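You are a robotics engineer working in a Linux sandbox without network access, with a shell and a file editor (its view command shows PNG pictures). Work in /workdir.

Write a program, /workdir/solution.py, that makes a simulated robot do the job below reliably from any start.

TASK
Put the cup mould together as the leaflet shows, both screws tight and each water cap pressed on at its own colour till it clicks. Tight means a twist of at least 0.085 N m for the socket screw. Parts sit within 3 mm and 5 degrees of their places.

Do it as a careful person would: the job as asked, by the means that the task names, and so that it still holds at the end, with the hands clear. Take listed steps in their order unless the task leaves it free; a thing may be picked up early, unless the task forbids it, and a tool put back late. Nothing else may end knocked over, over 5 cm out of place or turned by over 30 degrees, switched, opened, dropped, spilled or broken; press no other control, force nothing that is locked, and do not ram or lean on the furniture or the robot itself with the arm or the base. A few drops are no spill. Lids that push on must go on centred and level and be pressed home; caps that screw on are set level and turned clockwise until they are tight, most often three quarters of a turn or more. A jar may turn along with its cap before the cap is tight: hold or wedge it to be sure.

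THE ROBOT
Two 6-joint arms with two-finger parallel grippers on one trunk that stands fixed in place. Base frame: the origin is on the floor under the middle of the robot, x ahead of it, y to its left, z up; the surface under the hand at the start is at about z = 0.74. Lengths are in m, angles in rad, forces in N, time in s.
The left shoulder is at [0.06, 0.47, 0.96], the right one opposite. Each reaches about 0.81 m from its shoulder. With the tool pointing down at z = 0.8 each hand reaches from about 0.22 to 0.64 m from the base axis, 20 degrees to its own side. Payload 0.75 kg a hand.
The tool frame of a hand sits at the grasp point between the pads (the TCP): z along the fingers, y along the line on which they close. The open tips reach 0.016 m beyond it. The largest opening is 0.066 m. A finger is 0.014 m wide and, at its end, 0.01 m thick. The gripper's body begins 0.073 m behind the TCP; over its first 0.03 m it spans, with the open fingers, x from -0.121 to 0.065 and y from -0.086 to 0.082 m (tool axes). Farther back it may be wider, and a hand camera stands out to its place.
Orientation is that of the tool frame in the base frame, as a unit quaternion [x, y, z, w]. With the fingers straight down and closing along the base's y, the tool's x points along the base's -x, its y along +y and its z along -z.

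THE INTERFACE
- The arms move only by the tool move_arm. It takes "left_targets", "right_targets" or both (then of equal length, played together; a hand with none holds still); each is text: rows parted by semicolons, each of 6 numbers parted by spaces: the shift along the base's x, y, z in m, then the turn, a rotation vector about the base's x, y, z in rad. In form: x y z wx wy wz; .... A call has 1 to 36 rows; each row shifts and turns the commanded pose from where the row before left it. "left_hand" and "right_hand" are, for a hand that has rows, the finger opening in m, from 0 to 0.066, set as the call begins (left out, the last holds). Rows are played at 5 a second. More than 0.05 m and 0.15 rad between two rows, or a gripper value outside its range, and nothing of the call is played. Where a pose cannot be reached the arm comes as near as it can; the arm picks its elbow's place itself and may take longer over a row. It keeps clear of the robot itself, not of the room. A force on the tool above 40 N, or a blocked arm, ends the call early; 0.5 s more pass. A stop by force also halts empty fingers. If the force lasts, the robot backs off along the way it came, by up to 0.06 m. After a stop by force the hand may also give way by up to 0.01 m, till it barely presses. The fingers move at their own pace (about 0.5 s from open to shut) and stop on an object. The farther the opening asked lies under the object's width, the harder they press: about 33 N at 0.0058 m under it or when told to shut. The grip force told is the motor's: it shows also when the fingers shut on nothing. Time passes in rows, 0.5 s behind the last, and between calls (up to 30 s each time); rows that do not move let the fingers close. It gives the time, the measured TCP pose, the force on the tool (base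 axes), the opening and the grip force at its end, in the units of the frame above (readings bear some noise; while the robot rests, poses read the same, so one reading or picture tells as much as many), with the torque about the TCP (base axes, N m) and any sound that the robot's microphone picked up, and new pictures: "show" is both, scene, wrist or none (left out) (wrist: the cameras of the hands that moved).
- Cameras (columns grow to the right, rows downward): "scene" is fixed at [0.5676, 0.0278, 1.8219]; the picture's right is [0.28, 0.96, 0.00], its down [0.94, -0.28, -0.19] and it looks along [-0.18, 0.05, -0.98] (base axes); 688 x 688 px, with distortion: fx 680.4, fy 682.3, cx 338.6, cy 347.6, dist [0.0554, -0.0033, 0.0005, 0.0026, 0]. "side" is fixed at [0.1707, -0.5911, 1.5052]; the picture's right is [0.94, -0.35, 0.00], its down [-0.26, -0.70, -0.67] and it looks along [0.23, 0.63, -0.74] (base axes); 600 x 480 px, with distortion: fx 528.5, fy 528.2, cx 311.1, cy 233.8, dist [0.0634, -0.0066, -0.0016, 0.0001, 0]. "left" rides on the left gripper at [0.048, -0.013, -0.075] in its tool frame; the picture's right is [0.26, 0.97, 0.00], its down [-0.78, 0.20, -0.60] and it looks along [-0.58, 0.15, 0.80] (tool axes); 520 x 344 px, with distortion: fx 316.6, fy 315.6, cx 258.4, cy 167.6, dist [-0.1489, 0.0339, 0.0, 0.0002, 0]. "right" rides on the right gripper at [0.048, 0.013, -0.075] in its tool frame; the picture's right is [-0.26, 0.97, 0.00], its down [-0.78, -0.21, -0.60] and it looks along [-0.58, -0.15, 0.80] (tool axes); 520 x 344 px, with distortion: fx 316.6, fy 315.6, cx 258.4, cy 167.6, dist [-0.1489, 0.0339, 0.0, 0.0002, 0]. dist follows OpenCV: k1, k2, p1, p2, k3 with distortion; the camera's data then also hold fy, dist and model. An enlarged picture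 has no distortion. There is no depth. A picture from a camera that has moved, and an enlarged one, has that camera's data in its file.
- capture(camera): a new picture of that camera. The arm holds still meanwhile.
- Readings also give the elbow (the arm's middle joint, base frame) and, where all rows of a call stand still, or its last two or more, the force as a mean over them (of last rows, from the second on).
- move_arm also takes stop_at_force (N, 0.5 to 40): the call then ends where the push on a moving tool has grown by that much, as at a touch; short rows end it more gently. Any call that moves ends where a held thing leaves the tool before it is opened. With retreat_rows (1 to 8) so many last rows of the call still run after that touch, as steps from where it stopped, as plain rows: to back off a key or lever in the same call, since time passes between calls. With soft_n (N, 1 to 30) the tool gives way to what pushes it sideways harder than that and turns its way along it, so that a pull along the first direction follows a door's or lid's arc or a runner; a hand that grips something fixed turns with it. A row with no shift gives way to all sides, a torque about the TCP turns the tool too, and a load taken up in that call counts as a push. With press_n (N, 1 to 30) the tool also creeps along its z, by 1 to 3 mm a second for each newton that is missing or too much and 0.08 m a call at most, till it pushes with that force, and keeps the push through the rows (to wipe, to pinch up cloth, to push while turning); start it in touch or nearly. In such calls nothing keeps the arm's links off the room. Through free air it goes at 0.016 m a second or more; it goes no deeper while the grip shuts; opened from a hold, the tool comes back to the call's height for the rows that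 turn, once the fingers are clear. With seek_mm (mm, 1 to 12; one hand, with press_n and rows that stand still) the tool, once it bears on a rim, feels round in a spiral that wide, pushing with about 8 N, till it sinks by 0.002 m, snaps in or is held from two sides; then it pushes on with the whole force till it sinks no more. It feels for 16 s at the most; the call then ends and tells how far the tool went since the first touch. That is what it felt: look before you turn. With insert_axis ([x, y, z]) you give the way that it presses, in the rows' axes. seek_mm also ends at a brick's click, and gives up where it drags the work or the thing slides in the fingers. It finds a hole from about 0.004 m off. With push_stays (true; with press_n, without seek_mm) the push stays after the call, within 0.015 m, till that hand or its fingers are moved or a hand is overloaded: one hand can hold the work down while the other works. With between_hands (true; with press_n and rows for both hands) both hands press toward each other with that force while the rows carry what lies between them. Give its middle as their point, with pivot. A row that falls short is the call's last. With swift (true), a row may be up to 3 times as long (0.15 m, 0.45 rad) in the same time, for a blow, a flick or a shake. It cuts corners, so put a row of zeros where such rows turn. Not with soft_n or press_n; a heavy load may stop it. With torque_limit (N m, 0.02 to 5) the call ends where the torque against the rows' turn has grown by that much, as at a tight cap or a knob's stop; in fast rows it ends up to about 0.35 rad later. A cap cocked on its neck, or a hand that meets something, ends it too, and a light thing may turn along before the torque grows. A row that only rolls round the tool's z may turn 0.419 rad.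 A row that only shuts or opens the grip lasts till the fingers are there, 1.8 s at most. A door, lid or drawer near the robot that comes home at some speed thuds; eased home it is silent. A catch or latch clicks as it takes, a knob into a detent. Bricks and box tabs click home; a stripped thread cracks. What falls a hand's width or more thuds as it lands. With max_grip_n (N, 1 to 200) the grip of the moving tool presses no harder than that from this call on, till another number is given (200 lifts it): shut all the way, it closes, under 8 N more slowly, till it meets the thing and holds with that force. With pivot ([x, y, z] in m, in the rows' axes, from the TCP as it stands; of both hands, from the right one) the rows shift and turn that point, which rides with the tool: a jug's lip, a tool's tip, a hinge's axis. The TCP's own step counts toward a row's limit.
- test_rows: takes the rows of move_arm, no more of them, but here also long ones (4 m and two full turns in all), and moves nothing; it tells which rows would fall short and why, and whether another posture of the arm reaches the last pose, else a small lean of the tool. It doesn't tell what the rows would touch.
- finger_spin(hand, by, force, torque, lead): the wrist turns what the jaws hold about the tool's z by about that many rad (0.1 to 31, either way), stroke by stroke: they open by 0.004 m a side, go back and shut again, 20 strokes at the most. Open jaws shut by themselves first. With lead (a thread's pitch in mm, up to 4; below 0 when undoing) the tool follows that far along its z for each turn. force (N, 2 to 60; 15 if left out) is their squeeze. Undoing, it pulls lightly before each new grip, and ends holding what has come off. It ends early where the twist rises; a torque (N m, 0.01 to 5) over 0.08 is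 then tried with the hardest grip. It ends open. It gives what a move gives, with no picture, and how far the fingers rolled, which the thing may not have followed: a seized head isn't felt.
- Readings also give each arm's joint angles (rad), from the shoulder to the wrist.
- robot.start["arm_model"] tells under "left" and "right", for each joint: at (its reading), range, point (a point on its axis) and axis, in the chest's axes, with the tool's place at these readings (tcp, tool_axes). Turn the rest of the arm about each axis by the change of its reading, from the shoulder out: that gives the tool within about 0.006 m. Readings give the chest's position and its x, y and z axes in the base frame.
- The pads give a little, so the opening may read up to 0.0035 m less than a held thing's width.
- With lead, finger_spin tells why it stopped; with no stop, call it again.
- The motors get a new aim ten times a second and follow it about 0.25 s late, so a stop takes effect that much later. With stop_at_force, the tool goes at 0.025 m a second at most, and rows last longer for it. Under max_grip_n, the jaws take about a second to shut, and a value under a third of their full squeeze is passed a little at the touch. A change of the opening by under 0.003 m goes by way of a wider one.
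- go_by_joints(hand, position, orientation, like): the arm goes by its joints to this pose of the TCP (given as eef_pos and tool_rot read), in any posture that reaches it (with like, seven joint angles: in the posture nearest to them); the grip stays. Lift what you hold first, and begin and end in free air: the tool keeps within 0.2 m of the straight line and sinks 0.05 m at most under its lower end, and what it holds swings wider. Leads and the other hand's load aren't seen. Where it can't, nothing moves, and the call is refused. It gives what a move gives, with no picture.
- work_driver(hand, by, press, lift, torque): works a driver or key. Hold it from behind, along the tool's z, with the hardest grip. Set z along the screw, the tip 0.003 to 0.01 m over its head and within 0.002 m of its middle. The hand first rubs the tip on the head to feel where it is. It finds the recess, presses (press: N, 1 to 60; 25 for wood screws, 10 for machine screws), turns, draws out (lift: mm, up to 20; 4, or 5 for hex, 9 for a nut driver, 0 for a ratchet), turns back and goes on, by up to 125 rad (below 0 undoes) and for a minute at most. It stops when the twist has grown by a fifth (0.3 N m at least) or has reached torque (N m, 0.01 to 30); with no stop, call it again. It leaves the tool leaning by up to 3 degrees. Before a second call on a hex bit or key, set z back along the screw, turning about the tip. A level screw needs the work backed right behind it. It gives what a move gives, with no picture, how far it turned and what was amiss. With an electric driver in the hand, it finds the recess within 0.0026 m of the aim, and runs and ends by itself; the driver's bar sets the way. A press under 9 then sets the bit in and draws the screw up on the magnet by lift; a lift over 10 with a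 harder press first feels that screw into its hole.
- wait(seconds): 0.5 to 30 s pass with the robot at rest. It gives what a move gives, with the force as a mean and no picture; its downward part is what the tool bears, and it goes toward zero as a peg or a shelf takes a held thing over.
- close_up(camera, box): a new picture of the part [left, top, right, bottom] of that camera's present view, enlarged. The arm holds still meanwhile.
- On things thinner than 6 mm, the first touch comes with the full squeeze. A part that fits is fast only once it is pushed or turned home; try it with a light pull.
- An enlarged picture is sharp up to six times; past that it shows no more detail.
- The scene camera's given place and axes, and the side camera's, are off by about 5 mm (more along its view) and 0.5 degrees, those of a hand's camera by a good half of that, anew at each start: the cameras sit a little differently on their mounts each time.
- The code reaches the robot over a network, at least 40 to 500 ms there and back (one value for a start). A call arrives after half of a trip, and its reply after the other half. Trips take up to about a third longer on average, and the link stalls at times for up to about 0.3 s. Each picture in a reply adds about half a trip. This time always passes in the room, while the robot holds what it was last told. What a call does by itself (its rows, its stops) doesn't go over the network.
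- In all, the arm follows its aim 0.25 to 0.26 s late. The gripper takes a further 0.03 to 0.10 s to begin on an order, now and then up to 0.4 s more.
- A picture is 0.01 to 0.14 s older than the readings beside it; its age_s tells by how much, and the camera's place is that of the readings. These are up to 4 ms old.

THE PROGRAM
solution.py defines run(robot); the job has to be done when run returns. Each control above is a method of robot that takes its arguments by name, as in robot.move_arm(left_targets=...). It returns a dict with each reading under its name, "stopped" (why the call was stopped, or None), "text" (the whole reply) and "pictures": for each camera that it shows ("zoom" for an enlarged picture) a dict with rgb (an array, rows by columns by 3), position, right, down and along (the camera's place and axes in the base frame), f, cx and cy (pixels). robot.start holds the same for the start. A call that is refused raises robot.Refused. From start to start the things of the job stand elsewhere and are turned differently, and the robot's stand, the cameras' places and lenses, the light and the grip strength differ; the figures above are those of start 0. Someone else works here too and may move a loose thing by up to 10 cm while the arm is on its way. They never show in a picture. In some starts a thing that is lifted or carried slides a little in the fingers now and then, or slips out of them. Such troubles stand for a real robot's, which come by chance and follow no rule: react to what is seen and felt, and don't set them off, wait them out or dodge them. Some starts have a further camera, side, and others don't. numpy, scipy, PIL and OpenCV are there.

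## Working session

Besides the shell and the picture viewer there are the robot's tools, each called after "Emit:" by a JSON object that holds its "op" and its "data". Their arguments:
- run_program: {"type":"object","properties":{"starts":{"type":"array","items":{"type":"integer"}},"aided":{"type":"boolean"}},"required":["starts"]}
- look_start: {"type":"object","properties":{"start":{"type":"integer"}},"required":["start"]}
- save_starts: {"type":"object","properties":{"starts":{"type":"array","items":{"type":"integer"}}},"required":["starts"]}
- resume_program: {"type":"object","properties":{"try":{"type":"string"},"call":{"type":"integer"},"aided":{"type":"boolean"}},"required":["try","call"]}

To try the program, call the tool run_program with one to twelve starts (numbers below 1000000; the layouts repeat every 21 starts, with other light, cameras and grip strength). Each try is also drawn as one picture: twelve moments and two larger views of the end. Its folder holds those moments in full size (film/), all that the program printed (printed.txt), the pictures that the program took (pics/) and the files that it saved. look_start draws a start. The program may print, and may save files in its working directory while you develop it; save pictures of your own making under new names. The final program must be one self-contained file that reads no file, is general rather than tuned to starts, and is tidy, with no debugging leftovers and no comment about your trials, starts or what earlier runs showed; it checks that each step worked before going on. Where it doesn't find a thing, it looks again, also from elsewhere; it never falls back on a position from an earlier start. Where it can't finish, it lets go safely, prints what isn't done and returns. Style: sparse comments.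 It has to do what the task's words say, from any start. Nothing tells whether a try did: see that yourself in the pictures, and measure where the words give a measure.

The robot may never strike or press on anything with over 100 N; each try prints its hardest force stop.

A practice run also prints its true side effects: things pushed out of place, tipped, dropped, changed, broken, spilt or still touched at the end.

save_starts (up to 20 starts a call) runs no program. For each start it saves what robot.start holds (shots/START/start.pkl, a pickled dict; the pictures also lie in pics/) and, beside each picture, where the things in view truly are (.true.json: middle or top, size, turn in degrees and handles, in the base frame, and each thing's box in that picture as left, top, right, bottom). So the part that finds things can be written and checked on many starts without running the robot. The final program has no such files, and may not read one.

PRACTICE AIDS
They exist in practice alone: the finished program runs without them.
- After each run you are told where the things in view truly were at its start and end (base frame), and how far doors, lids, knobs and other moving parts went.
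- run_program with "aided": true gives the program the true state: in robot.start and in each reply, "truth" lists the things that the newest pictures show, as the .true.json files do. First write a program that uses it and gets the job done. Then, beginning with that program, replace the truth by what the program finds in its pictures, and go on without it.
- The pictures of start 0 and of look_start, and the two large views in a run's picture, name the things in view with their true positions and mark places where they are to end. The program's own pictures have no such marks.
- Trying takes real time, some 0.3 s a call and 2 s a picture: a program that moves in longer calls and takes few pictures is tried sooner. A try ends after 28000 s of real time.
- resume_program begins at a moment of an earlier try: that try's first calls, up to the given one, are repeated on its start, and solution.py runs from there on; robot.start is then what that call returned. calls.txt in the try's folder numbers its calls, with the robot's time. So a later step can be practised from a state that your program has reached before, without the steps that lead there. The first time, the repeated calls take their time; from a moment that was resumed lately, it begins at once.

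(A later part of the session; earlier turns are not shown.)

```bash
cd /workdir; cat src/arm.py
```

```text
OPEN = 0.066
PINCH = np.array([0.0041, 0, 0.0125])
TRAVEL = TABLE + 0.185
REACH = 0.596
LOWEST = np.array([-3.0, -1.6, 0.48, -3.0, 0.22, -3.0])
HIGHEST = np.array([3.0, 1.21, 3.0, 3.0, 2.15, 3.0])
BAND = np.array([1.8, 12.5, 6.5, 2.2, 2.8, 3.0]) * 1e-3
GIVE = np.array([0, 2.1, 1.9, 14, 7.7, 0]) * 1e-3
JERK = np.array([0.7, 2.0, 1.3, 0.8, 1.0, 0.8]) * 1e-3
TICK = 1.534e-3
LOCAL = np.array([0.0005] * 3 + [0.0012] * 3)
ERRORS = np.r_[0.02, 0.012, 0.012, 0.06, 0.04, 0.04, [0.007] * 3, [0.002] * 3, LOCAL]


class Trouble(Exception):
    """A step did not work."""


class Stop(Trouble):
    """The robot ended a move early."""


def lever(r):
    """Carries a small motion, shift and turn, over to a point r away."""
    return np.block([[np.eye(3), np.cross(np.eye(3), r).T], [np.zeros((3, 3)), np.eye(3)]])


def small_motion(D, point):
    return np.r_[apply(D, point) - point, rotvec(D[:3, :3])]


def raised(T, height):
    return pose(p=height * UP) @ T


def backed(T, distance):
    return T @ pose(p=-distance * UP)


def spaced(length):
    return np.linspace(0, length, 1 + int(np.ceil(length / 0.015)))


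def straight(A, B, step):
    x = small_motion(B @ inv(A), A[:3, 3])
    n = 1 + int(max(np.linalg.norm(x[:3]) / step, np.linalg.norm(x[3:]) / 0.11))
    return [motion(x * k / n, A[:3, 3]) @ A for k in range(1, n + 1)]


class Arm:
    """One arm. It learns its joints' friction from the readings, and where the hand truly is from pictures."""

    def __init__(self, robot, side):
        self.robot, self.side, self.reading = robot, side, robot.start
        self.load = self.hold = self.grip = self.shown = None
        self.push, self.opening, self.retreat, self.clicks = 0.0, OPEN, (0, 0), 0
        self.aim = fk(side, self.q + 0.7 * self.sag(self.q))
        self.band = BAND.copy()
        self.friction_cov = np.array([np.diag([0.004, b / 5]) ** 2 for b in BAND])
        self.errors, self.cov = np.zeros(18), np.diag(ERRORS ** 2)
        told = pose(Rotation.from_quat(self.read("tool_rot")).as_matrix(), self.read("eef_pos"))
        self.mount = inv(told) @ View(robot.start["pictures"][side]).T

    def read(self, name):
        return self.reading[f"{self.side}_{name}"]

    @property
    def q(self):
        return np.delete(self.read("joint angles"), 2) * JOINT_SIGN[self.side]

    @property
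    def width(self):
        return self.read("gripper_width")

    def sag(self, q):
        """How far each joint's aim must lead to bear the weight of the arm and its load, and to push down."""
        T, points, axes = chain(self.side, q)
        load = (MASS.get(self.load.kind, 0) if self.load else 0) - self.push / 9.81
        masses = ((0.8, points[1:3].mean(0), 1), (0.7, points[2:4].mean(0), 2), (1.2, apply(T, -0.12 * UP), 5),
                  (load, apply(T, PINCH), 5))
        return GIVE * sum(9.81 * m * (np.cross(at - points, UP) * axes).sum(1) * (np.arange(6) <= last)
                          for m, at, last in masses)

    def tool(self, q=None):
        e = self.errors
        T = motion(e[6:12], SHOULDER[self.side]) @ fk(self.side, (self.q if q is None else q) + e[:6])
        return motion(e[12:], T[:3, 3]) @ T

    def held(self):
        return self.tool() @ self.grip

    def nominal(self, T):
        T = T.copy()
        T[..., :3, 3] -= self.errors[12:15]
        T[..., :3, :3] = rot(-self.errors[15:]) @ T[..., :3, :3]
        return inv(motion(self.errors[6:12], SHOULDER[self.side])) @ T

    def joints(self, T):
        return ik(self.side, self.nominal(T)) - self.errors[:6]

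    def reaches(self, T):
        q = self.joints(T)
        return ((q > LOWEST) & (q < HIGHEST)).all(-1) & (q[..., 2] + self.errors[2] > LOWEST[2])

    def slopes(self, q, point):
        """How the hand moves at the point with each of the hidden errors."""
        to_point = lever(point - fk(self.side, q)[:3, 3])
        return np.hstack([to_point @ jacobian(self.side, q), lever(point - SHOULDER[self.side]), to_point])

    def learn(self, q, point, x, C):
        """Takes in that the hand was seen x, with covariance C, away from where it was thought to be."""
        H = self.slopes(q, point)
        gain = self.cov @ H.T @ np.linalg.inv(H @ self.cov @ H.T + C)
        self.errors = self.errors + gain @ x
        self.cov = self.cov - gain @ H @ self.cov

    def forget(self, before, after):
        keep = np.r_[np.ones(12), np.full(6, np.exp(-np.linalg.norm(after - before) / 0.5))]
        self.errors, self.cov = self.errors * keep, self.cov * np.outer(keep, keep)
        J = jacobian(self.side, after) * (after != before) * 0.3 * TICK
        self.cov[12:, 12:] += np.diag((1 - keep[12:] ** 2) * LOCAL ** 2) + J @ J.T

    def call(self, control, **arguments):
        before = self.q
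        self.reading = control(**arguments)
        self.clicks += any("heard" in line and "click" in line for line in self.reading["text"].splitlines())
        self.forget(before, self.q)

    def lose_aim(self):
        """A stop sets the aim to the measured pose, from which the arm sinks as far as friction lets it."""
        self.push = 0.0
        sag = self.sag(self.q)
        self.aim = fk(self.side, self.q + sag - np.clip(sag, -self.band, self.band))
        self.friction_cov[:, 0, 0] = (2 * BAND + 0.005) ** 2

    def play(self, aims, opening=None, **options):
        rows = []
        for T in aims:
            x = small_motion(T @ inv(self.aim), self.aim[:3, 3])
            n = 1 + int(max(np.linalg.norm(x[:3]) / 0.049, np.linalg.norm(x[3:]) / 0.148))
            rows += [" ".join(f"{v:.7f}" for v in x / n)] * n
            self.aim = T
        if opening is not None:
            options[f"{self.side}_hand"] = float(np.clip(opening, 0, OPEN))
        for i in range(0, len(rows), 36):
            self.call(self.robot.move_arm, **{f"{self.side}_targets": ";".join(rows[i:i + 36])}, **options)
            if self.reading["stopped"]:
                self.lose_aim()
                raise Stop(f"the {self.side} arm was stopped: {self.reading['stopped']}")

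    def follow(self, path, opening=None, free=True, push=0.0, **options):
        """Goes through these joint angles, each joint's aim leading by what its friction takes."""
        start = last = self.q
        command, way, aims = ik(self.side, self.aim) - self.sag(start), np.zeros(6), []
        self.push = push
        for q in path:
            moves = np.abs(q - last) > 0.3 * TICK
            way = np.where(moves, np.sign(q - last), way)
            last = np.where(moves, q, last)
            command = np.where(moves, q + way * self.band, command)
            aims.append(fk(self.side, command + self.sag(last)))
        self.play(aims + aims[-1:], opening, **options)
        LOG.append((self.side, free, start, last, way, command, self.q, self.band.copy(), len(path)))  #D
        if free and not push:
            self.learn_friction(command - self.q - way * self.band, way, np.linalg.norm(last - start))

    def learn_friction(self, misses, way, distance):
        command = ik(self.side, self.aim)
        for j, P in enumerate(self.friction_cov):
            P += np.diag([0.003, 0.05 * BAND[j]]) ** 2 * (0.01 + min(distance, 1.5))
            if way[j]:
                h = np.array([1, way[j]])
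                gain = P @ h / (h @ P @ h + JERK[j] ** 2)
                command[j] -= gain[0] * misses[j]
                self.band[j] = np.clip(self.band[j] + gain[1] * misses[j], 0.5 * BAND[j], 1.7 * BAND[j])
                P -= np.outer(gain, h @ P)
        self.aim = fk(self.side, command)

    def go(self, poses, opening=None, free=True, **options):
        self.follow([self.joints(T) for T in poses], opening, free, **options)

    def line(self, T, step=0.02, opening=None, free=True, **options):
        self.go(straight(self.tool(), T, step), opening, free, **options)

    def rub(self, point, push, radius, shift=np.zeros(3)):
        """Pushes down while the point slides by shift and circles. Shoulder and elbow keep their aims."""
        joints = [0, 3, 4, 5]
        J = self.slopes(self.q, point)[:, joints] * np.array([1, 1, 0.3, 0.05, 0.05, 0.08])[:, None]
        steps = np.zeros((6, 3))
        steps[joints] = np.linalg.pinv(J)[:, :3]
        sizes = np.r_[0, 0, 0.5, [1] * 9, 0.5, 0] if radius else np.zeros(3)
        places = [shift * min(1, k / 3) + radius * size * rz(k * np.pi / 4)[:, 0] for k, size in enumerate(sizes)]
        self.follow([self.q + steps @ p for p in places], push=push)

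    def relax(self, opening=None):
        self.push = 0.0
        self.play([fk(self.side, self.q + self.sag(self.q))] * 2, opening)

    def set_fingers(self, opening, **options):
        self.play([self.aim] * 2, opening, **options)

    def settle(self, T, point, slack, tries=4):
        """Brings the hand to T, within slack at the point, by as few joints as will do: each adds its own scatter."""
        for attempt in range(tries + 1):
            error = small_motion(T @ inv(self.tool()), point) / slack
            if np.linalg.norm(error) < 1 or attempt == tries:
                return attempt
            J = self.slopes(self.q, point)[:, :6] / slack[:, None]
            options = []
            for joints in (list(c) for n in range(1, 7) for c in combinations(range(6), n)):
                step = np.zeros(6)
                step[joints] = np.linalg.lstsq(J[:, joints], error, rcond=None)[0]
                options.append((((error - J @ step) ** 2).sum() + ((J * JERK)[:, joints] ** 2).sum(), step))
            self.follow([self.q + min(options, key=first)[1]])

    def polar(self, T):
        """The wrist's bearing and distance from the shoulder, the tool's height, its heading off that bearing, its lean."""
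        x, y, _ = wrist(self.side, T)
        bearing, heading = np.arctan2(y, x), np.arctan2(-T[0, 1], T[1, 1])
        lean = np.arctan2(T[:3, 2] @ rz(heading)[:, 0], -T[2, 2])
        return np.array([bearing, np.hypot(x, y), T[2, 3], wrap(heading - bearing), lean])

    def from_polar(self, c):
        R = tool_rot(c[0] + c[3], c[4])
        return pose(R, [*(SHOULDER[self.side] + c[1] * rz(c[0])[:, 0] + HAND * R[:, 2])[:2], c[2]])

    def ascent(self, T, height):
        """Poses from T straight up by height, drawn in where that is out of reach."""
        poses = np.array([raised(T, z) for z in spaced(max(height, 0))])
        W = wrist(self.side, self.nominal(poses))
        out, most = np.hypot(W[:, 0], W[:, 1]), np.clip(np.linalg.norm(W[0]), REACH, REACH + 0.002)
        poses[:, :2, 3] -= W[:, :2] * np.maximum(1 - np.sqrt(most ** 2 - W[:, 2] ** 2) / out, 0)[:, None]
        return list(poses)

    def way_up(self, T, lift=0.0, back=0.0):
        """Poses from T up by lift, back along the fingers, and on up to travelling height."""
        way = self.ascent(T, lift)
        way += [backed(way[-1], d) for d in spaced(back)[1:]]
        return way + self.ascent(way[-1], TRAVEL - way[-1][2, 3])[1:]

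    def sweep(self, *stations):
        poses = []
        for a, b in zip(stations, stations[1:]):
            d = np.abs(b - a)
            n = 1 + int(max(np.hypot(0.7 * d[0], np.hypot(d[1], d[2])) / 0.04, (d[0] + d[3] + d[4]) / 0.13))
            poses += [self.from_polar(a + (b - a) * k / n) for k in range(1, n + 1)]
        return poses

    def folded(self, bearing):
        """A resting pose near the shoulder; the bearing counts outward."""
        bearing *= np.sign(SHOULDER[self.side][1])
        return pose(tool_rot(bearing), SHOULDER[self.side] + rz(bearing) @ (0.26, 0, 0.02))

    def shadow(self, T, eye):
        """The share of the table that the arm, with its hand at T, hides from the eye."""
        joints = chain(self.side, ik(self.side, T))[1]
        P = np.vstack([np.linspace(a, b, 8) for a, b in zip(joints[1:4], [*joints[2:4], T[:3, 3]])])
        rays = grid((X, 0.24, 0.02), (Y, 0.5, 0.02)) + (0.48, 0, TABLE) - eye
        misses = np.linalg.norm(np.cross(rays[:, None], P - eye), axis=2).min(1) / np.linalg.norm(rays, axis=1)
        return np.mean(misses < 0.07)

    def view(self):
        view = View(self.robot.capture(camera=self.side)["pictures"][self.side])
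        view.q = self.q
        view.T = self.tool() @ self.mount
        snapshot(self)  #D
        return view

    def own_fingers(self, q=None):
        return fingers(self.width, 1.0), self.tool(q)

    def calibrate_mount(self, views):
        """Finds where the camera truly sits on the hand from the open fingers in its pictures."""
        shape, here = fingers(self.width), np.eye(4)
        shifts, found = grid(*[(e, 0.011, 0.001) for e in np.eye(3)]), []
        for view in views:
            view.T = self.mount
        E = outline(views[0], shape, here)
        start = shifts[sum(shift_scores(view, E, here, shifts, 3) for view in views).argmax()]
        for view in views:
            D = align(view, [(shape, here)], [], self.mount[:3, 3], [0.003] * 3 + [0.005] * 3, start=np.r_[start, 0, 0, 0])[0]
            found.append(small_motion(D, self.mount[:3, 3]))
        self.mount = inv(motion(np.median(found, 0), self.mount[:3, 3])) @ self.mount

    def check_grip(self, view):
        """Measures how the part sits in the fingers; if it shows worse than before, it may have slid."""
        thing, tool = self.load, self.tool()
        if self.width < self.hold.width - 0.0055:
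            raise Trouble(f"the {thing.kind} has slipped from the fingers")
        held, pinch, across = tool @ self.grip, apply(tool, PINCH), tool[:3, 1]
        up = held[:3, 2]
        ahead = np.cross(across, up)
        shifts = [0.0008 * ahead, 0.0001 * across, 0.0006 * up]
        turns = [0.002 * ahead, 0.015 * across, (0.003 if thing.kind in PLATES else 1e-6) * up]
        spread = np.array([np.r_[s, 0, 0, 0] for s in shifts] + [np.r_[0, 0, 0, t] for t in turns]).T

        def fit(reaches, rise=0.0, tilt=0.0):
            T = motion(np.r_[rise * up, tilt * across], pinch) @ held
            D, share, _ = align(view, [(thing.solids, T)], [self.own_fingers()], pinch, spread, reaches, spacing=2.0)
            return share, D @ T

        share, T = fit((3, 2, 2))
        if share < min(self.shown - 0.06, 0.8) or share < 0.55:
            starts = [(rise, 0) for rise in np.arange(0.006, -0.02, -0.003)] + [(0, tilt) for tilt in (-0.14, -0.07, 0.07, 0.14)]
            other = max((fit((8, 6, 4, 3, 2, 2), *start) for start in starts), key=first)
            log("   wide", round(share, 2), round(other[0], 2), (small_motion(other[1] @ inv(held), pinch) * 1e3).round(1))  #D
            if other[0] > share + 0.06:
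                share, T = other
        thing.T, self.grip, self.shown = T, inv(tool) @ T, share
        x = small_motion(inv(self.first_grip) @ self.grip, np.zeros(3))  #D
        log("   in hand", round(share, 2), (x[:3] * 1e3).round(2), np.degrees(x[3:]).round(2))  #D

    def locate(self, view, bodies, hiding=(), doubt=0.0):
        """Finds the hand from where known things show in its picture; doubt is how well they are known."""
        view.T = self.tool(view.q) @ self.mount
        eye, hiding = view.T[:3, 3], [self.own_fingers(view.q), *hiding]
        E = scene_outline(view, bodies, hiding, 7)
        if len(E) < 40:
            return 0.0
        H = self.slopes(view.q, eye)
        prior = 4 * H @ self.cov @ H.T + np.diag([(doubt + 0.0004) ** 2] * 3 + [0.001 ** 2] * 3)
        shift, turn = (np.sqrt(np.trace(prior[k, k]) / 3) for k in (slice(3), slice(3, 6)))
        reach = min(0.04, 1.5 * (shift + 0.2 * turn))
        start, reaches = np.zeros(6), (8, 6, 4, 3, 2, 2)
        if reach > 0.005:
            right, down, along = view.T[:3, :3].T
            shifts = grid((right, reach, 0.003), (down, reach, 0.003), (along, reach / 2, 0.007))
            fits = []
            for spin in grid((along, min(0.11, 1.5 * turn), 0.035)):
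                scores = shift_scores(view, E, motion(np.r_[0, 0, 0, spin], eye), shifts, 6)
                fits.append((scores.max(), np.r_[shifts[scores.argmax()], spin]))
            start, reaches = max(fits, key=first)[1], (14, 12, 10, *reaches)
            prior += np.diag([0.003 ** 2] * 3 + [0.015 ** 2] * 3)
        D, share, C = align(view, bodies, hiding, eye, np.linalg.cholesky(prior), reaches, start)
        x = small_motion(inv(D), eye)
        log("   locate", len(E), round(share, 2), (small_motion(inv(D), self.tool(view.q)[:3, 3]) * 1e3).round(1), round(reach * 1e3, 1))  #D
        if share > 0.55:
            self.learn(view.q, eye, x, C + np.diag([doubt ** 2 + 1e-9] * 3 + [(2 * doubt) ** 2 + 1e-8] * 3))
            view.T = self.tool(view.q) @ self.mount
        return share
```

```bash
cd /workdir; cat src/job.py
```

```text
COARSE = np.array([0.002, 0.002, 0.001, 0.03, 0.03, 0.03])
SNUG = np.array([0.001, 0.001, 0.0008, 0.02, 0.02, 0.03])
FINE = np.array([0.0005, 0.0005, 0.0015, 0.012, 0.012, 0.05])
PARKING = (0.92, 1.5, -1.4)
THREAD_TURNS, PITCH = 4, 0.001


class Job:
    def __init__(self, robot):
        self.robot = robot
        self.world = World(robot)
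        self.arms = [Arm(robot, side) for side in ("left", "right")]
        self.out = list(self.arms)
        self.planner = self.wanted = None
        self.tight = []

    def clearance(self, arm, poses):
        P = hand_points(arm.side, OPEN, 20)
        if arm.load:
            P = np.vstack([P, apply(arm.grip, arm.load.solids[0].skin[::4])])
        return gap(apply_each(np.array(poses), P), self.world.bodies(arm.load)).min()

    def route(self, arm, T):
        """A way up to travelling height and across to T that is within reach and clear of things."""
        up = arm.way_up(arm.tool())
        a, b = arm.polar(up[-1]), arm.polar(T)
        choices = [[]] + [[np.r_[c[0], r, c[2:]] for c in (a, b)] for r in (0.5, 0.43, 0.36)]
        choices += [[np.r_[c[0], 0.4, c[2:4], 0] for c in (a, b)]]
        least = min(0.012, self.clearance(arm, [up[-1], T]) - 0.002)
        for via in choices:
            across = np.array(arm.sweep(a, *via, b))
            if arm.reaches(across[:-1]).all() and self.clearance(arm, across) > least:
                return up[1:] + list(across[:-1]) + [T]
        raise Trouble(f"no way for the {arm.side} arm")

    def travel(self, arm, way, opening=None):
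        """Goes to the upper end of the way, and down it."""
        for other in self.out[:]:
            if other is not arm:
                self.park(other)
        self.out = [arm]
        arm.go(self.route(arm, way[-1]) + way[-2::-1], opening)

    def park(self, arm, bearing=PARKING[0]):
        arm.go(self.route(arm, arm.folded(bearing)))
        self.out = [a for a in self.out if a is not arm] + [arm] * (bearing < 0)

    def clear_view(self):
        """Parks each arm where it hides least of the table from the scene camera."""
        eye = np.array(self.robot.start["pictures"]["scene"]["position"])
        for arm in sorted(self.arms, key=lambda a: a not in self.out):
            bearing = min(PARKING, key=lambda b: arm.shadow(arm.folded(b), eye) + 0.02 * PARKING.index(b))
            if arm in self.out or bearing != PARKING[0]:
                self.park(arm, bearing)

    def lookout(self, arm, point, turn, lean):
        """A pose at travelling height from which the hand's camera looks at the point, or as near as it gets."""
        bearing = np.arctan2(*(point - SHOULDER[arm.side])[1::-1])
        R = tool_rot(bearing + turn, lean)
        eye, along = R @ arm.mount[:3, 3], R @ rot((0, 0.1, 0)) @ arm.mount[:3, 2]
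        return arm.ascent(pose(R, point - eye - along * (point[2] - TRAVEL - eye[2]) / along[2]), 0)[0]

    def calibrate(self, arm):
        world, views = self.world, []
        centre = world.one("base").middle
        own = min((t.middle for t in world.things if t.loose), key=lambda p: abs(p[1] - 0.8 * SHOULDER[arm.side][1]))
        for point, turn, lean in ((own, 0, 0), (centre, 0, 0.05), (centre, 0.7, 0.15), (centre, -0.7, 0.15), (centre, 0, 0.4)):
            T = self.lookout(arm, point, turn, lean)
            if arm.reaches(T):
                self.travel(arm, [T], OPEN)
                views.append(arm.view())
        arm.calibrate_mount(views)
        bodies = world.bodies(world.one("leaflet"))
        shares = [arm.locate(view, bodies, doubt=0.0003) for view in views[1:] + views[:1]]
        if sum(share > 0.55 for share in shares) < 2:
            raise Trouble(f"the {arm.side} hand's camera does not find the mould")
        for view in views:
            view.T = arm.tool(view.q) @ arm.mount
            world.look_with_hand(view, arm.own_fingers(view.q))

    def look_round(self, point, turn=0.0):
        """Looks at what stands round the point with a hand's camera."""
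        options = []
        for arm, lean in product(self.arms, (0.3, 0.5, 0.7, 0.9)):
            T = self.lookout(arm, point, turn, lean)
            if arm.reaches(T) and self.clearance(arm, [T]) > 0.02:
                x, y, z = apply(inv(T @ arm.mount), point)
                options.append((np.hypot(x / z, y / z + 0.1) + 0.2 * lean + 0.2 * (arm not in self.out), arm, T))
        if options:
            _, arm, T = min(options, key=first)
            self.travel(arm, [T], OPEN)
            view = arm.view()
            arm.locate(view, self.world.bodies(self.world.one("leaflet")), doubt=0.001)
            self.world.look_with_hand(view, arm.own_fingers())

    def search(self, last=None):
        """Looks for the missing parts: where one was last, then from the scene camera, then all over the table."""
        if last is not None:
            for turn in (0, 0.8, -0.8):
                if self.world.missing():
                    self.look_round(np.r_[last[:2], TABLE], turn)
            if self.world.missing():
                self.clear_view()
                self.world.look_again("scene")
        for k, y in enumerate(np.arange(-0.45, 0.5, 0.18)):
            for x in (0.33, 0.5, 0.65)[::(-1) ** k]:
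                if self.world.missing():
                    self.look_round(np.array([x, y, TABLE]))

    def look_at(self, arm, thing, reach=9):
        """Sets a standing part's place right from the hand's picture."""
        world, view = self.world, arm.view()
        others = world.bodies(thing, world.one("leaflet"))
        arm.locate(view, [*others, thing.body], doubt=0.001)
        others.append(arm.own_fingers())
        T = slide(view, thing.solids, thing.T, others, reach)
        score = match(view, thing.solids, T, others)[0]
        log("   seen", thing.kind, round(score, 2), ((T - thing.T)[:3, 3] * 1e3).round(1))  #D
        if score < 0.36:
            raise Trouble(f"the {thing.kind} is not where it was")
        thing.T = T

    def take(self, thing, plan):
        arm, kind, hold, stance = plan.arm, thing.kind, plan.hold, plan.take
        turn = stance.yaw - yaw_of(thing.T)

        def part():
            return upright(yaw_of(thing.T) + turn, thing.T[:3, 3])

        self.travel(arm, arm.way_up(backed(part() @ hold.tool, LOOK_BACK), 0, stance.back - LOOK_BACK), stance.opening)
        arm.opening, arm.retreat = stance.opening, (0, stance.back - LOOK_BACK)
        self.look_at(arm, thing)
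        arm.line(backed(part() @ hold.tool, 0.02), 0.012)
        arm.retreat = (0, stance.back - 0.02)
        self.look_at(arm, thing, 6)
        tool = part() @ hold.tool
        arm.retreat = (0, stance.back)
        arm.line(backed(tool, 0.003), 0.005)
        n = arm.settle(tool, apply(tool, PINCH), COARSE if hold.width > 0.015 and stance.cost < 5 else SNUG)
        log("   at grasp", n, (small_motion(arm.tool() @ inv(tool), apply(tool, PINCH)) * 1e3).round(1))  #D
        arm.set_fingers(0)
        log("   gripped", arm.width, arm.read("gripper_force"), (small_motion(arm.tool() @ inv(tool), apply(tool, PINCH)) * 1e3).round(1))  #D
        if not -0.0045 < arm.width - hold.width < 0.002:
            raise Trouble(f"the fingers missed the {kind}")
        grip = pose(inv(hold.tool)[:3, :3], (inv(arm.tool()) @ part())[:3, 3] * (1, 0, 1))
        arm.load, arm.hold, arm.grip, arm.retreat, arm.shown = thing, hold, grip, stance.way, 1.0
        arm.first_grip = grip  #D
        self.withdraw(arm)
        log("   lifted", arm.width, arm.read("contact_force"))  #D
        arm.check_grip(arm.view())

    def withdraw(self, arm):
        """Leaves by the way that was planned, gently at first."""
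        way = arm.way_up(arm.tool(), *arm.retreat)
        if len(way) > 1:
            gentle = [T for A, B in zip(way, way[1:3]) for T in straight(A, B, 0.005)]
            arm.go(gentle + way[3:], free=False)
        arm.retreat = (0, 0)

    def top(self):
        """The plate that lies uppermost, or the base."""
        return max((t for t in self.world.things if t.kind == "base" or t.placed and t.kind in PLATES), key=lambda t: t.T[2, 3])

    def sight(self, arm, but=None):
        """Takes a picture at the mould, and from it the places of the hand, its load and the top plate."""
        view, things = arm.view(), self.world.things
        if arm.load:
            arm.check_grip(view)
        fixed = [t for t in things if t is not but and (t.placed or t.kind in ("base", "rack"))]
        arm.locate(view, [t.body for t in fixed], [t.body for t in things if t.loose and t not in fixed])
        top = self.top()
        if top.loose and top is not but:
            others = [*self.world.bodies(top), arm.own_fingers()]
            D, seen, _ = align(view, [top.body], others, top.T[:3, 3], [4e-4, 4e-4, 1e-6, 1e-6, 1e-6, 0.002], (3, 2, 2))
            if seen > 0.6:
                top.T = D @ top.T
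            log("   top", round(seen, 2), ((top.T - self.world.one("base").T)[:2, 3] * 1e3).round(2))  #D
        return view

    def off(self, arm, goal):  #D
        x = small_motion(inv(goal) @ arm.held(), np.zeros(3))  #D
        return np.r_[x[:3] * 1e3, np.degrees(x[3:])].round(2)  #D

    def let_go(self, arm, stance, T):
        arm.load.T, arm.load, arm.retreat = T, None, (0, stance.back)
        arm.relax()
        arm.set_fingers(stance.opening)
        arm.line(backed(arm.tool(), 0.04), 0.008, free=False)
        arm.retreat = (0, stance.back - 0.04)

    def stand(self, arm, stance, spot):
        """Sets the part down on the table."""
        thing, T = arm.load, upright(stance.yaw, spot[:3, 3])

        def look():
            view = arm.view()
            arm.check_grip(view)
            arm.locate(view, self.world.bodies(thing, self.world.one("leaflet")), [thing.body], doubt=0.001)

        self.travel(arm, arm.way_up(raised(T, 0.016) @ inv(arm.grip)))
        look()
        for _ in range(4):
            arm.settle(raised(T, 0.004) @ inv(arm.grip), T[:3, 3], np.array([0.003, 0.003, 0.0015, 0.012, 0.012, 0.05]))
            T[:2, 3] = arm.held()[:2, 3]
            for _ in range(4):
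                if arm.held()[2, 3] > TABLE + 0.0004:
                    arm.line(raised(arm.tool(), TABLE - 0.0003 - arm.held()[2, 3]), 0.002, free=False)
                    log("   lowered", self.off(arm, T), arm.read("contact_force"))  #D
            look()
            log("   standing", self.off(arm, T))  #D
            if arm.held()[2, 3] < TABLE + 0.002 and arm.held()[2, 2] > np.cos(0.04):
                break
        self.let_go(arm, stance, upright(yaw_of(arm.held()), [*arm.held()[:2, 3], TABLE]))
        self.look_at(arm, thing)
        self.withdraw(arm)

    def fit(self, arm, stance, goal):
        """Puts the part into the mould: it is rubbed round the rim till it sinks, and then pressed home."""
        thing, base = arm.load, self.world.one("base")
        step, plate, cap = STEPS[STAGE[thing.kind]], thing.kind in PLATES, "cap" in thing.kind
        rim = (step.rim - step.foot) * MM
        host = base if plate or cap else self.top()
        half_turns = round((yaw_of(host.T) - yaw_of(base.T)) / np.pi)
        level = upright(yaw_of(base.T) + np.pi * half_turns, [*base.T[:2, 3], host.T[2, 3]])
        seat = inv(level) @ upright(stance.yaw, goal[:3, 3])
        slack = FINE * (1, 1, 1, 1, 1, 0.12) * 1.5 if plate else FINE
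        clicks = arm.clicks

        def at(height):
            return raised(host.T @ seat, height) @ inv(arm.grip)

        def off():
            return (arm.held() - host.T @ seat)[:3, 3]

        def height():
            return off()[2] + 0.05 * plate * abs(arm.held()[2, 0])

        def press_home():
            for push in (6, 10, 14, 18, 22, 26) if cap else (6, 9, 12, 15):
                before = np.inf
                while 0.001 < off()[2] < before - 0.003:
                    before = off()[2]
                    arm.line(at(max(before - 0.011, 0)), 0.003, free=False)
                    log("   down", self.off(arm, host.T @ seat), arm.read("contact_force"))  #D
                arm.rub(arm.held()[:3, 3], push, 0.00012 * min(push - 6, 6))
                log("   pressed", push, self.off(arm, host.T @ seat), arm.read("contact_force"))  #D
                self.sight(arm)
                log("   sits", self.off(arm, host.T @ seat))  #D
                if arm.clicks > clicks if cap else height() < 0.0015 + 0.0001 * (push - 6):
                    return True
            return cap and height() < 0.002

        self.travel(arm, arm.way_up(at(max(stance.way[0], rim + 0.014))))
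        self.sight(arm)
        arm.retreat, anew = (stance.way[0], 0), True
        for attempt in range(12):
            if anew:
                arm.line(at(rim + 0.006), 0.005, free=attempt == 0)
                self.sight(arm)
                log("   hover", self.off(arm, host.T @ seat))  #D
                arm.settle(at(rim + 0.004), goal[:3, 3] + rim * UP, slack, 2)
                log("   ready", self.off(arm, host.T @ seat))  #D
                arm.line(at(rim - 0.0005), 0.002, free=False)
                log("   touch", self.off(arm, host.T @ seat), arm.read("contact_force"))  #D
            arm.rub(arm.held()[:3, 3], 6 + attempt % 3, 0.001 + 0.0004 * min(attempt, 6), -off() * (1, 1, 0))
            log("   rubbed", self.off(arm, host.T @ seat), arm.read("contact_force"))  #D
            self.sight(arm)
            log("   now at", self.off(arm, host.T @ seat))  #D
            entered = height() < rim - 0.004 and np.hypot(*off()[:2]) < 0.007
            if entered and press_home():
                break
            anew = entered or attempt % 3 == 2 or arm.held()[2, 2] < np.cos(0.035)
        else:
            raise Trouble(f"the {thing.kind} does not go in")
        log("NOTE slow fit", thing.kind, attempt) if attempt > 2 else 0  #D
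        self.let_go(arm, stance, host.T @ seat)
        thing.placed = True
        self.measure(arm, thing)
        self.withdraw(arm)

    def measure(self, arm, thing):
        """How far a part in the mould stands over its place."""
        view = self.sight(arm, thing)
        others = [*self.world.bodies(thing), arm.own_fingers()]
        D, share, C = align(view, [thing.body], others, thing.T[:3, 3], [0.0005, 0.0005, 0.004, 0.01, 0.01, 0.005], (12, 8, 6, 4, 3, 2, 2))
        log("   placed", thing.kind, round(share, 2), (small_motion(D, thing.T[:3, 3]) * 1e3).round(1))  #D
        if share < 0.3:
            thing.placed = False
            raise Trouble(f"the {thing.kind} is not in its place")
        return small_motion(D, thing.T[:3, 3])[2]

    def tighten(self, screw):
        """Turns the screw in by strokes of the whole hand about its axis."""
        arm, hold, yaws = self.planner.strokes(screw)
        log("tighten", arm.side, np.degrees(hold.lean), np.degrees(yaws[[0, -1]]), hold.tool[:3, 3])  #D
        plate = self.top()
        seat, opening = (inv(plate.T) @ screw.T)[:, 3], hold.openings[0]

        def at(yaw, height=0.0):
            screw.T[:2, 3] = (plate.T @ seat)[:2]
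            return upright(yaw, [*screw.T[:2, 3], TABLE + SCREW_HOME + height]) @ hold.tool

        def stroke(yaws, push, **limit):
            """One stroke, with the fingertips resting on the plate. Gives whether it ended by the limit, or None."""
            self.sight(arm, screw)
            arm.line(at(yaws[0], 0.005), 0.005)
            arm.line(at(yaws[0], -0.0005), 0.002, free=False)
            arm.rub(screw.middle, 3, 0)
            log("   rests", (small_motion(arm.tool() @ inv(at(yaws[0])), screw.middle) * 1e3).round(1), arm.read("contact_force"))  #D
            arm.set_fingers(0)
            log("   shut", arm.width, arm.read("gripper_force"), arm.read("wrist_torque"), (small_motion(arm.tool() @ inv(at(yaws[0])), screw.middle) * 1e3).round(1))  #D
            result = None
            if 0.0065 < arm.width < 0.0108:
                height = (arm.tool() - at(yaws[0]))[2, 3]
                try:
                    arm.go([at(yaw, height) for yaw in yaws[1:]], free=False, push=push, **limit)
                    result = False
                except Stop as stop:
                    result = True if "torque" in str(stop) or "twist" in str(stop) else None
            turned = wrap(yaw_of(arm.tool() @ inv(at(yaws[0]))) + 2.5) - 2.5
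            log("   turned", limit, push, result, np.degrees(turned).round(), arm.width, arm.read("contact_force"), arm.read("wrist_torque"), (small_motion(arm.tool() @ inv(at(yaws[0] + turned)), screw.middle) * 1e3).round(1))  #D
            arm.set_fingers(opening)
            arm.line(raised(arm.tool(), 0.014), 0.007, free=False)
            arm.go([at(yaw, 0.014) for yaw in np.linspace(yaws[0] + turned, yaws[0], 2 + int(abs(turned) / 0.14))])
            return result

        self.travel(arm, arm.way_up(at(yaws[0], 0.02)), opening)
        arm.opening, arm.retreat = opening, (0.02, 0)
        turned = 0.0
        for _ in range(50):
            if turned > 2 * np.pi * THREAD_TURNS * 1.02:
                break
            screw.T[2, 3] = TABLE + SCREW_HOME + PITCH * max(THREAD_TURNS - turned / 2 / np.pi, 0)
            if stroke(yaws, 2) is not None:
                turned += yaws[0] - yaws[-1]
        middle = max(len(yaws) // 2 - 3, 0)
        results = []
        for push, limit in product((0, 3), (0.06, 0.085, 0.11, 0.135, 0.16)):
            results.append(stroke(yaws[middle:middle + 7], push, torque_limit=limit))
        log("NOTE screw", arm.read("gripper_force"), np.degrees(hold.lean).round(), results)  #D
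        self.measure(arm, screw)
        self.tight.append(screw)
        self.withdraw(arm)

    def free_hands(self):
        """Takes the hands away from the work, setting down what they still hold."""
        for arm in self.out[:]:
            if arm.load and arm.width < arm.hold.width - 0.0055:
                arm.load.T, arm.load = arm.held(), None
            if not arm.load:
                arm.relax(max(arm.opening, arm.width))
            self.withdraw(arm)
            if arm.load:
                self.stand(arm, *self.planner.refuge(arm))
                self.wanted = None

    def recover(self):
        self.free_hands()
        if self.wanted and not self.wanted.placed:
            self.world.things.remove(self.wanted)
            self.search(self.wanted.middle)
        self.wanted = None

    def carry_out(self, move):
        log(move.thing.kind, move.plan.arm.side, np.degrees(move.plan.hold.lean).round(), [np.round(np.hstack(s), 3) for s in move.plan[3:]], move.thing.T[:3, 3], move.goal[:3, 3], move.final)  #D
        self.wanted = move.thing
        self.take(move.thing, move.plan)
        (self.fit if move.final else self.stand)(move.plan.arm, move.plan.put, move.goal)
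        self.wanted = None

    def slack_screws(self):
        return [t for t in self.world.things if t.kind == "screw" and t.placed and t not in self.tight]

    def assemble(self):
        for stage, step in enumerate(STEPS):
            troubles = []
            while self.planner.goals(step.kind) or self.slack_screws():
                try:
                    if troubles and troubles[-1]:
                        troubles[-1] = None
                        self.recover()
                    if self.planner.goals(step.kind):
                        self.carry_out(self.planner.next_move(stage))
                    else:
                        self.tighten(self.slack_screws()[0])
                except Trouble as trouble:
                    log("TROUBLE", trouble)  #D
                    troubles.append(trouble)
                    if len(troubles) > 5:
                        raise

    def prepare(self):
        self.clear_view()
        self.world.find_parts(*self.world.find_fixtures("scene"))
        log("missing", self.world.missing())  #D
        for arm in self.arms:
            self.calibrate(arm)
        self.search()
        self.planner = Planner(self.world, self.arms)

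    def work(self):
        try:
            self.prepare()
            self.assemble()
        except Trouble as trouble:
            log("NOTE gave up:", trouble)
            self.free_hands()
        for arm in self.out[:]:
            self.park(arm)
```

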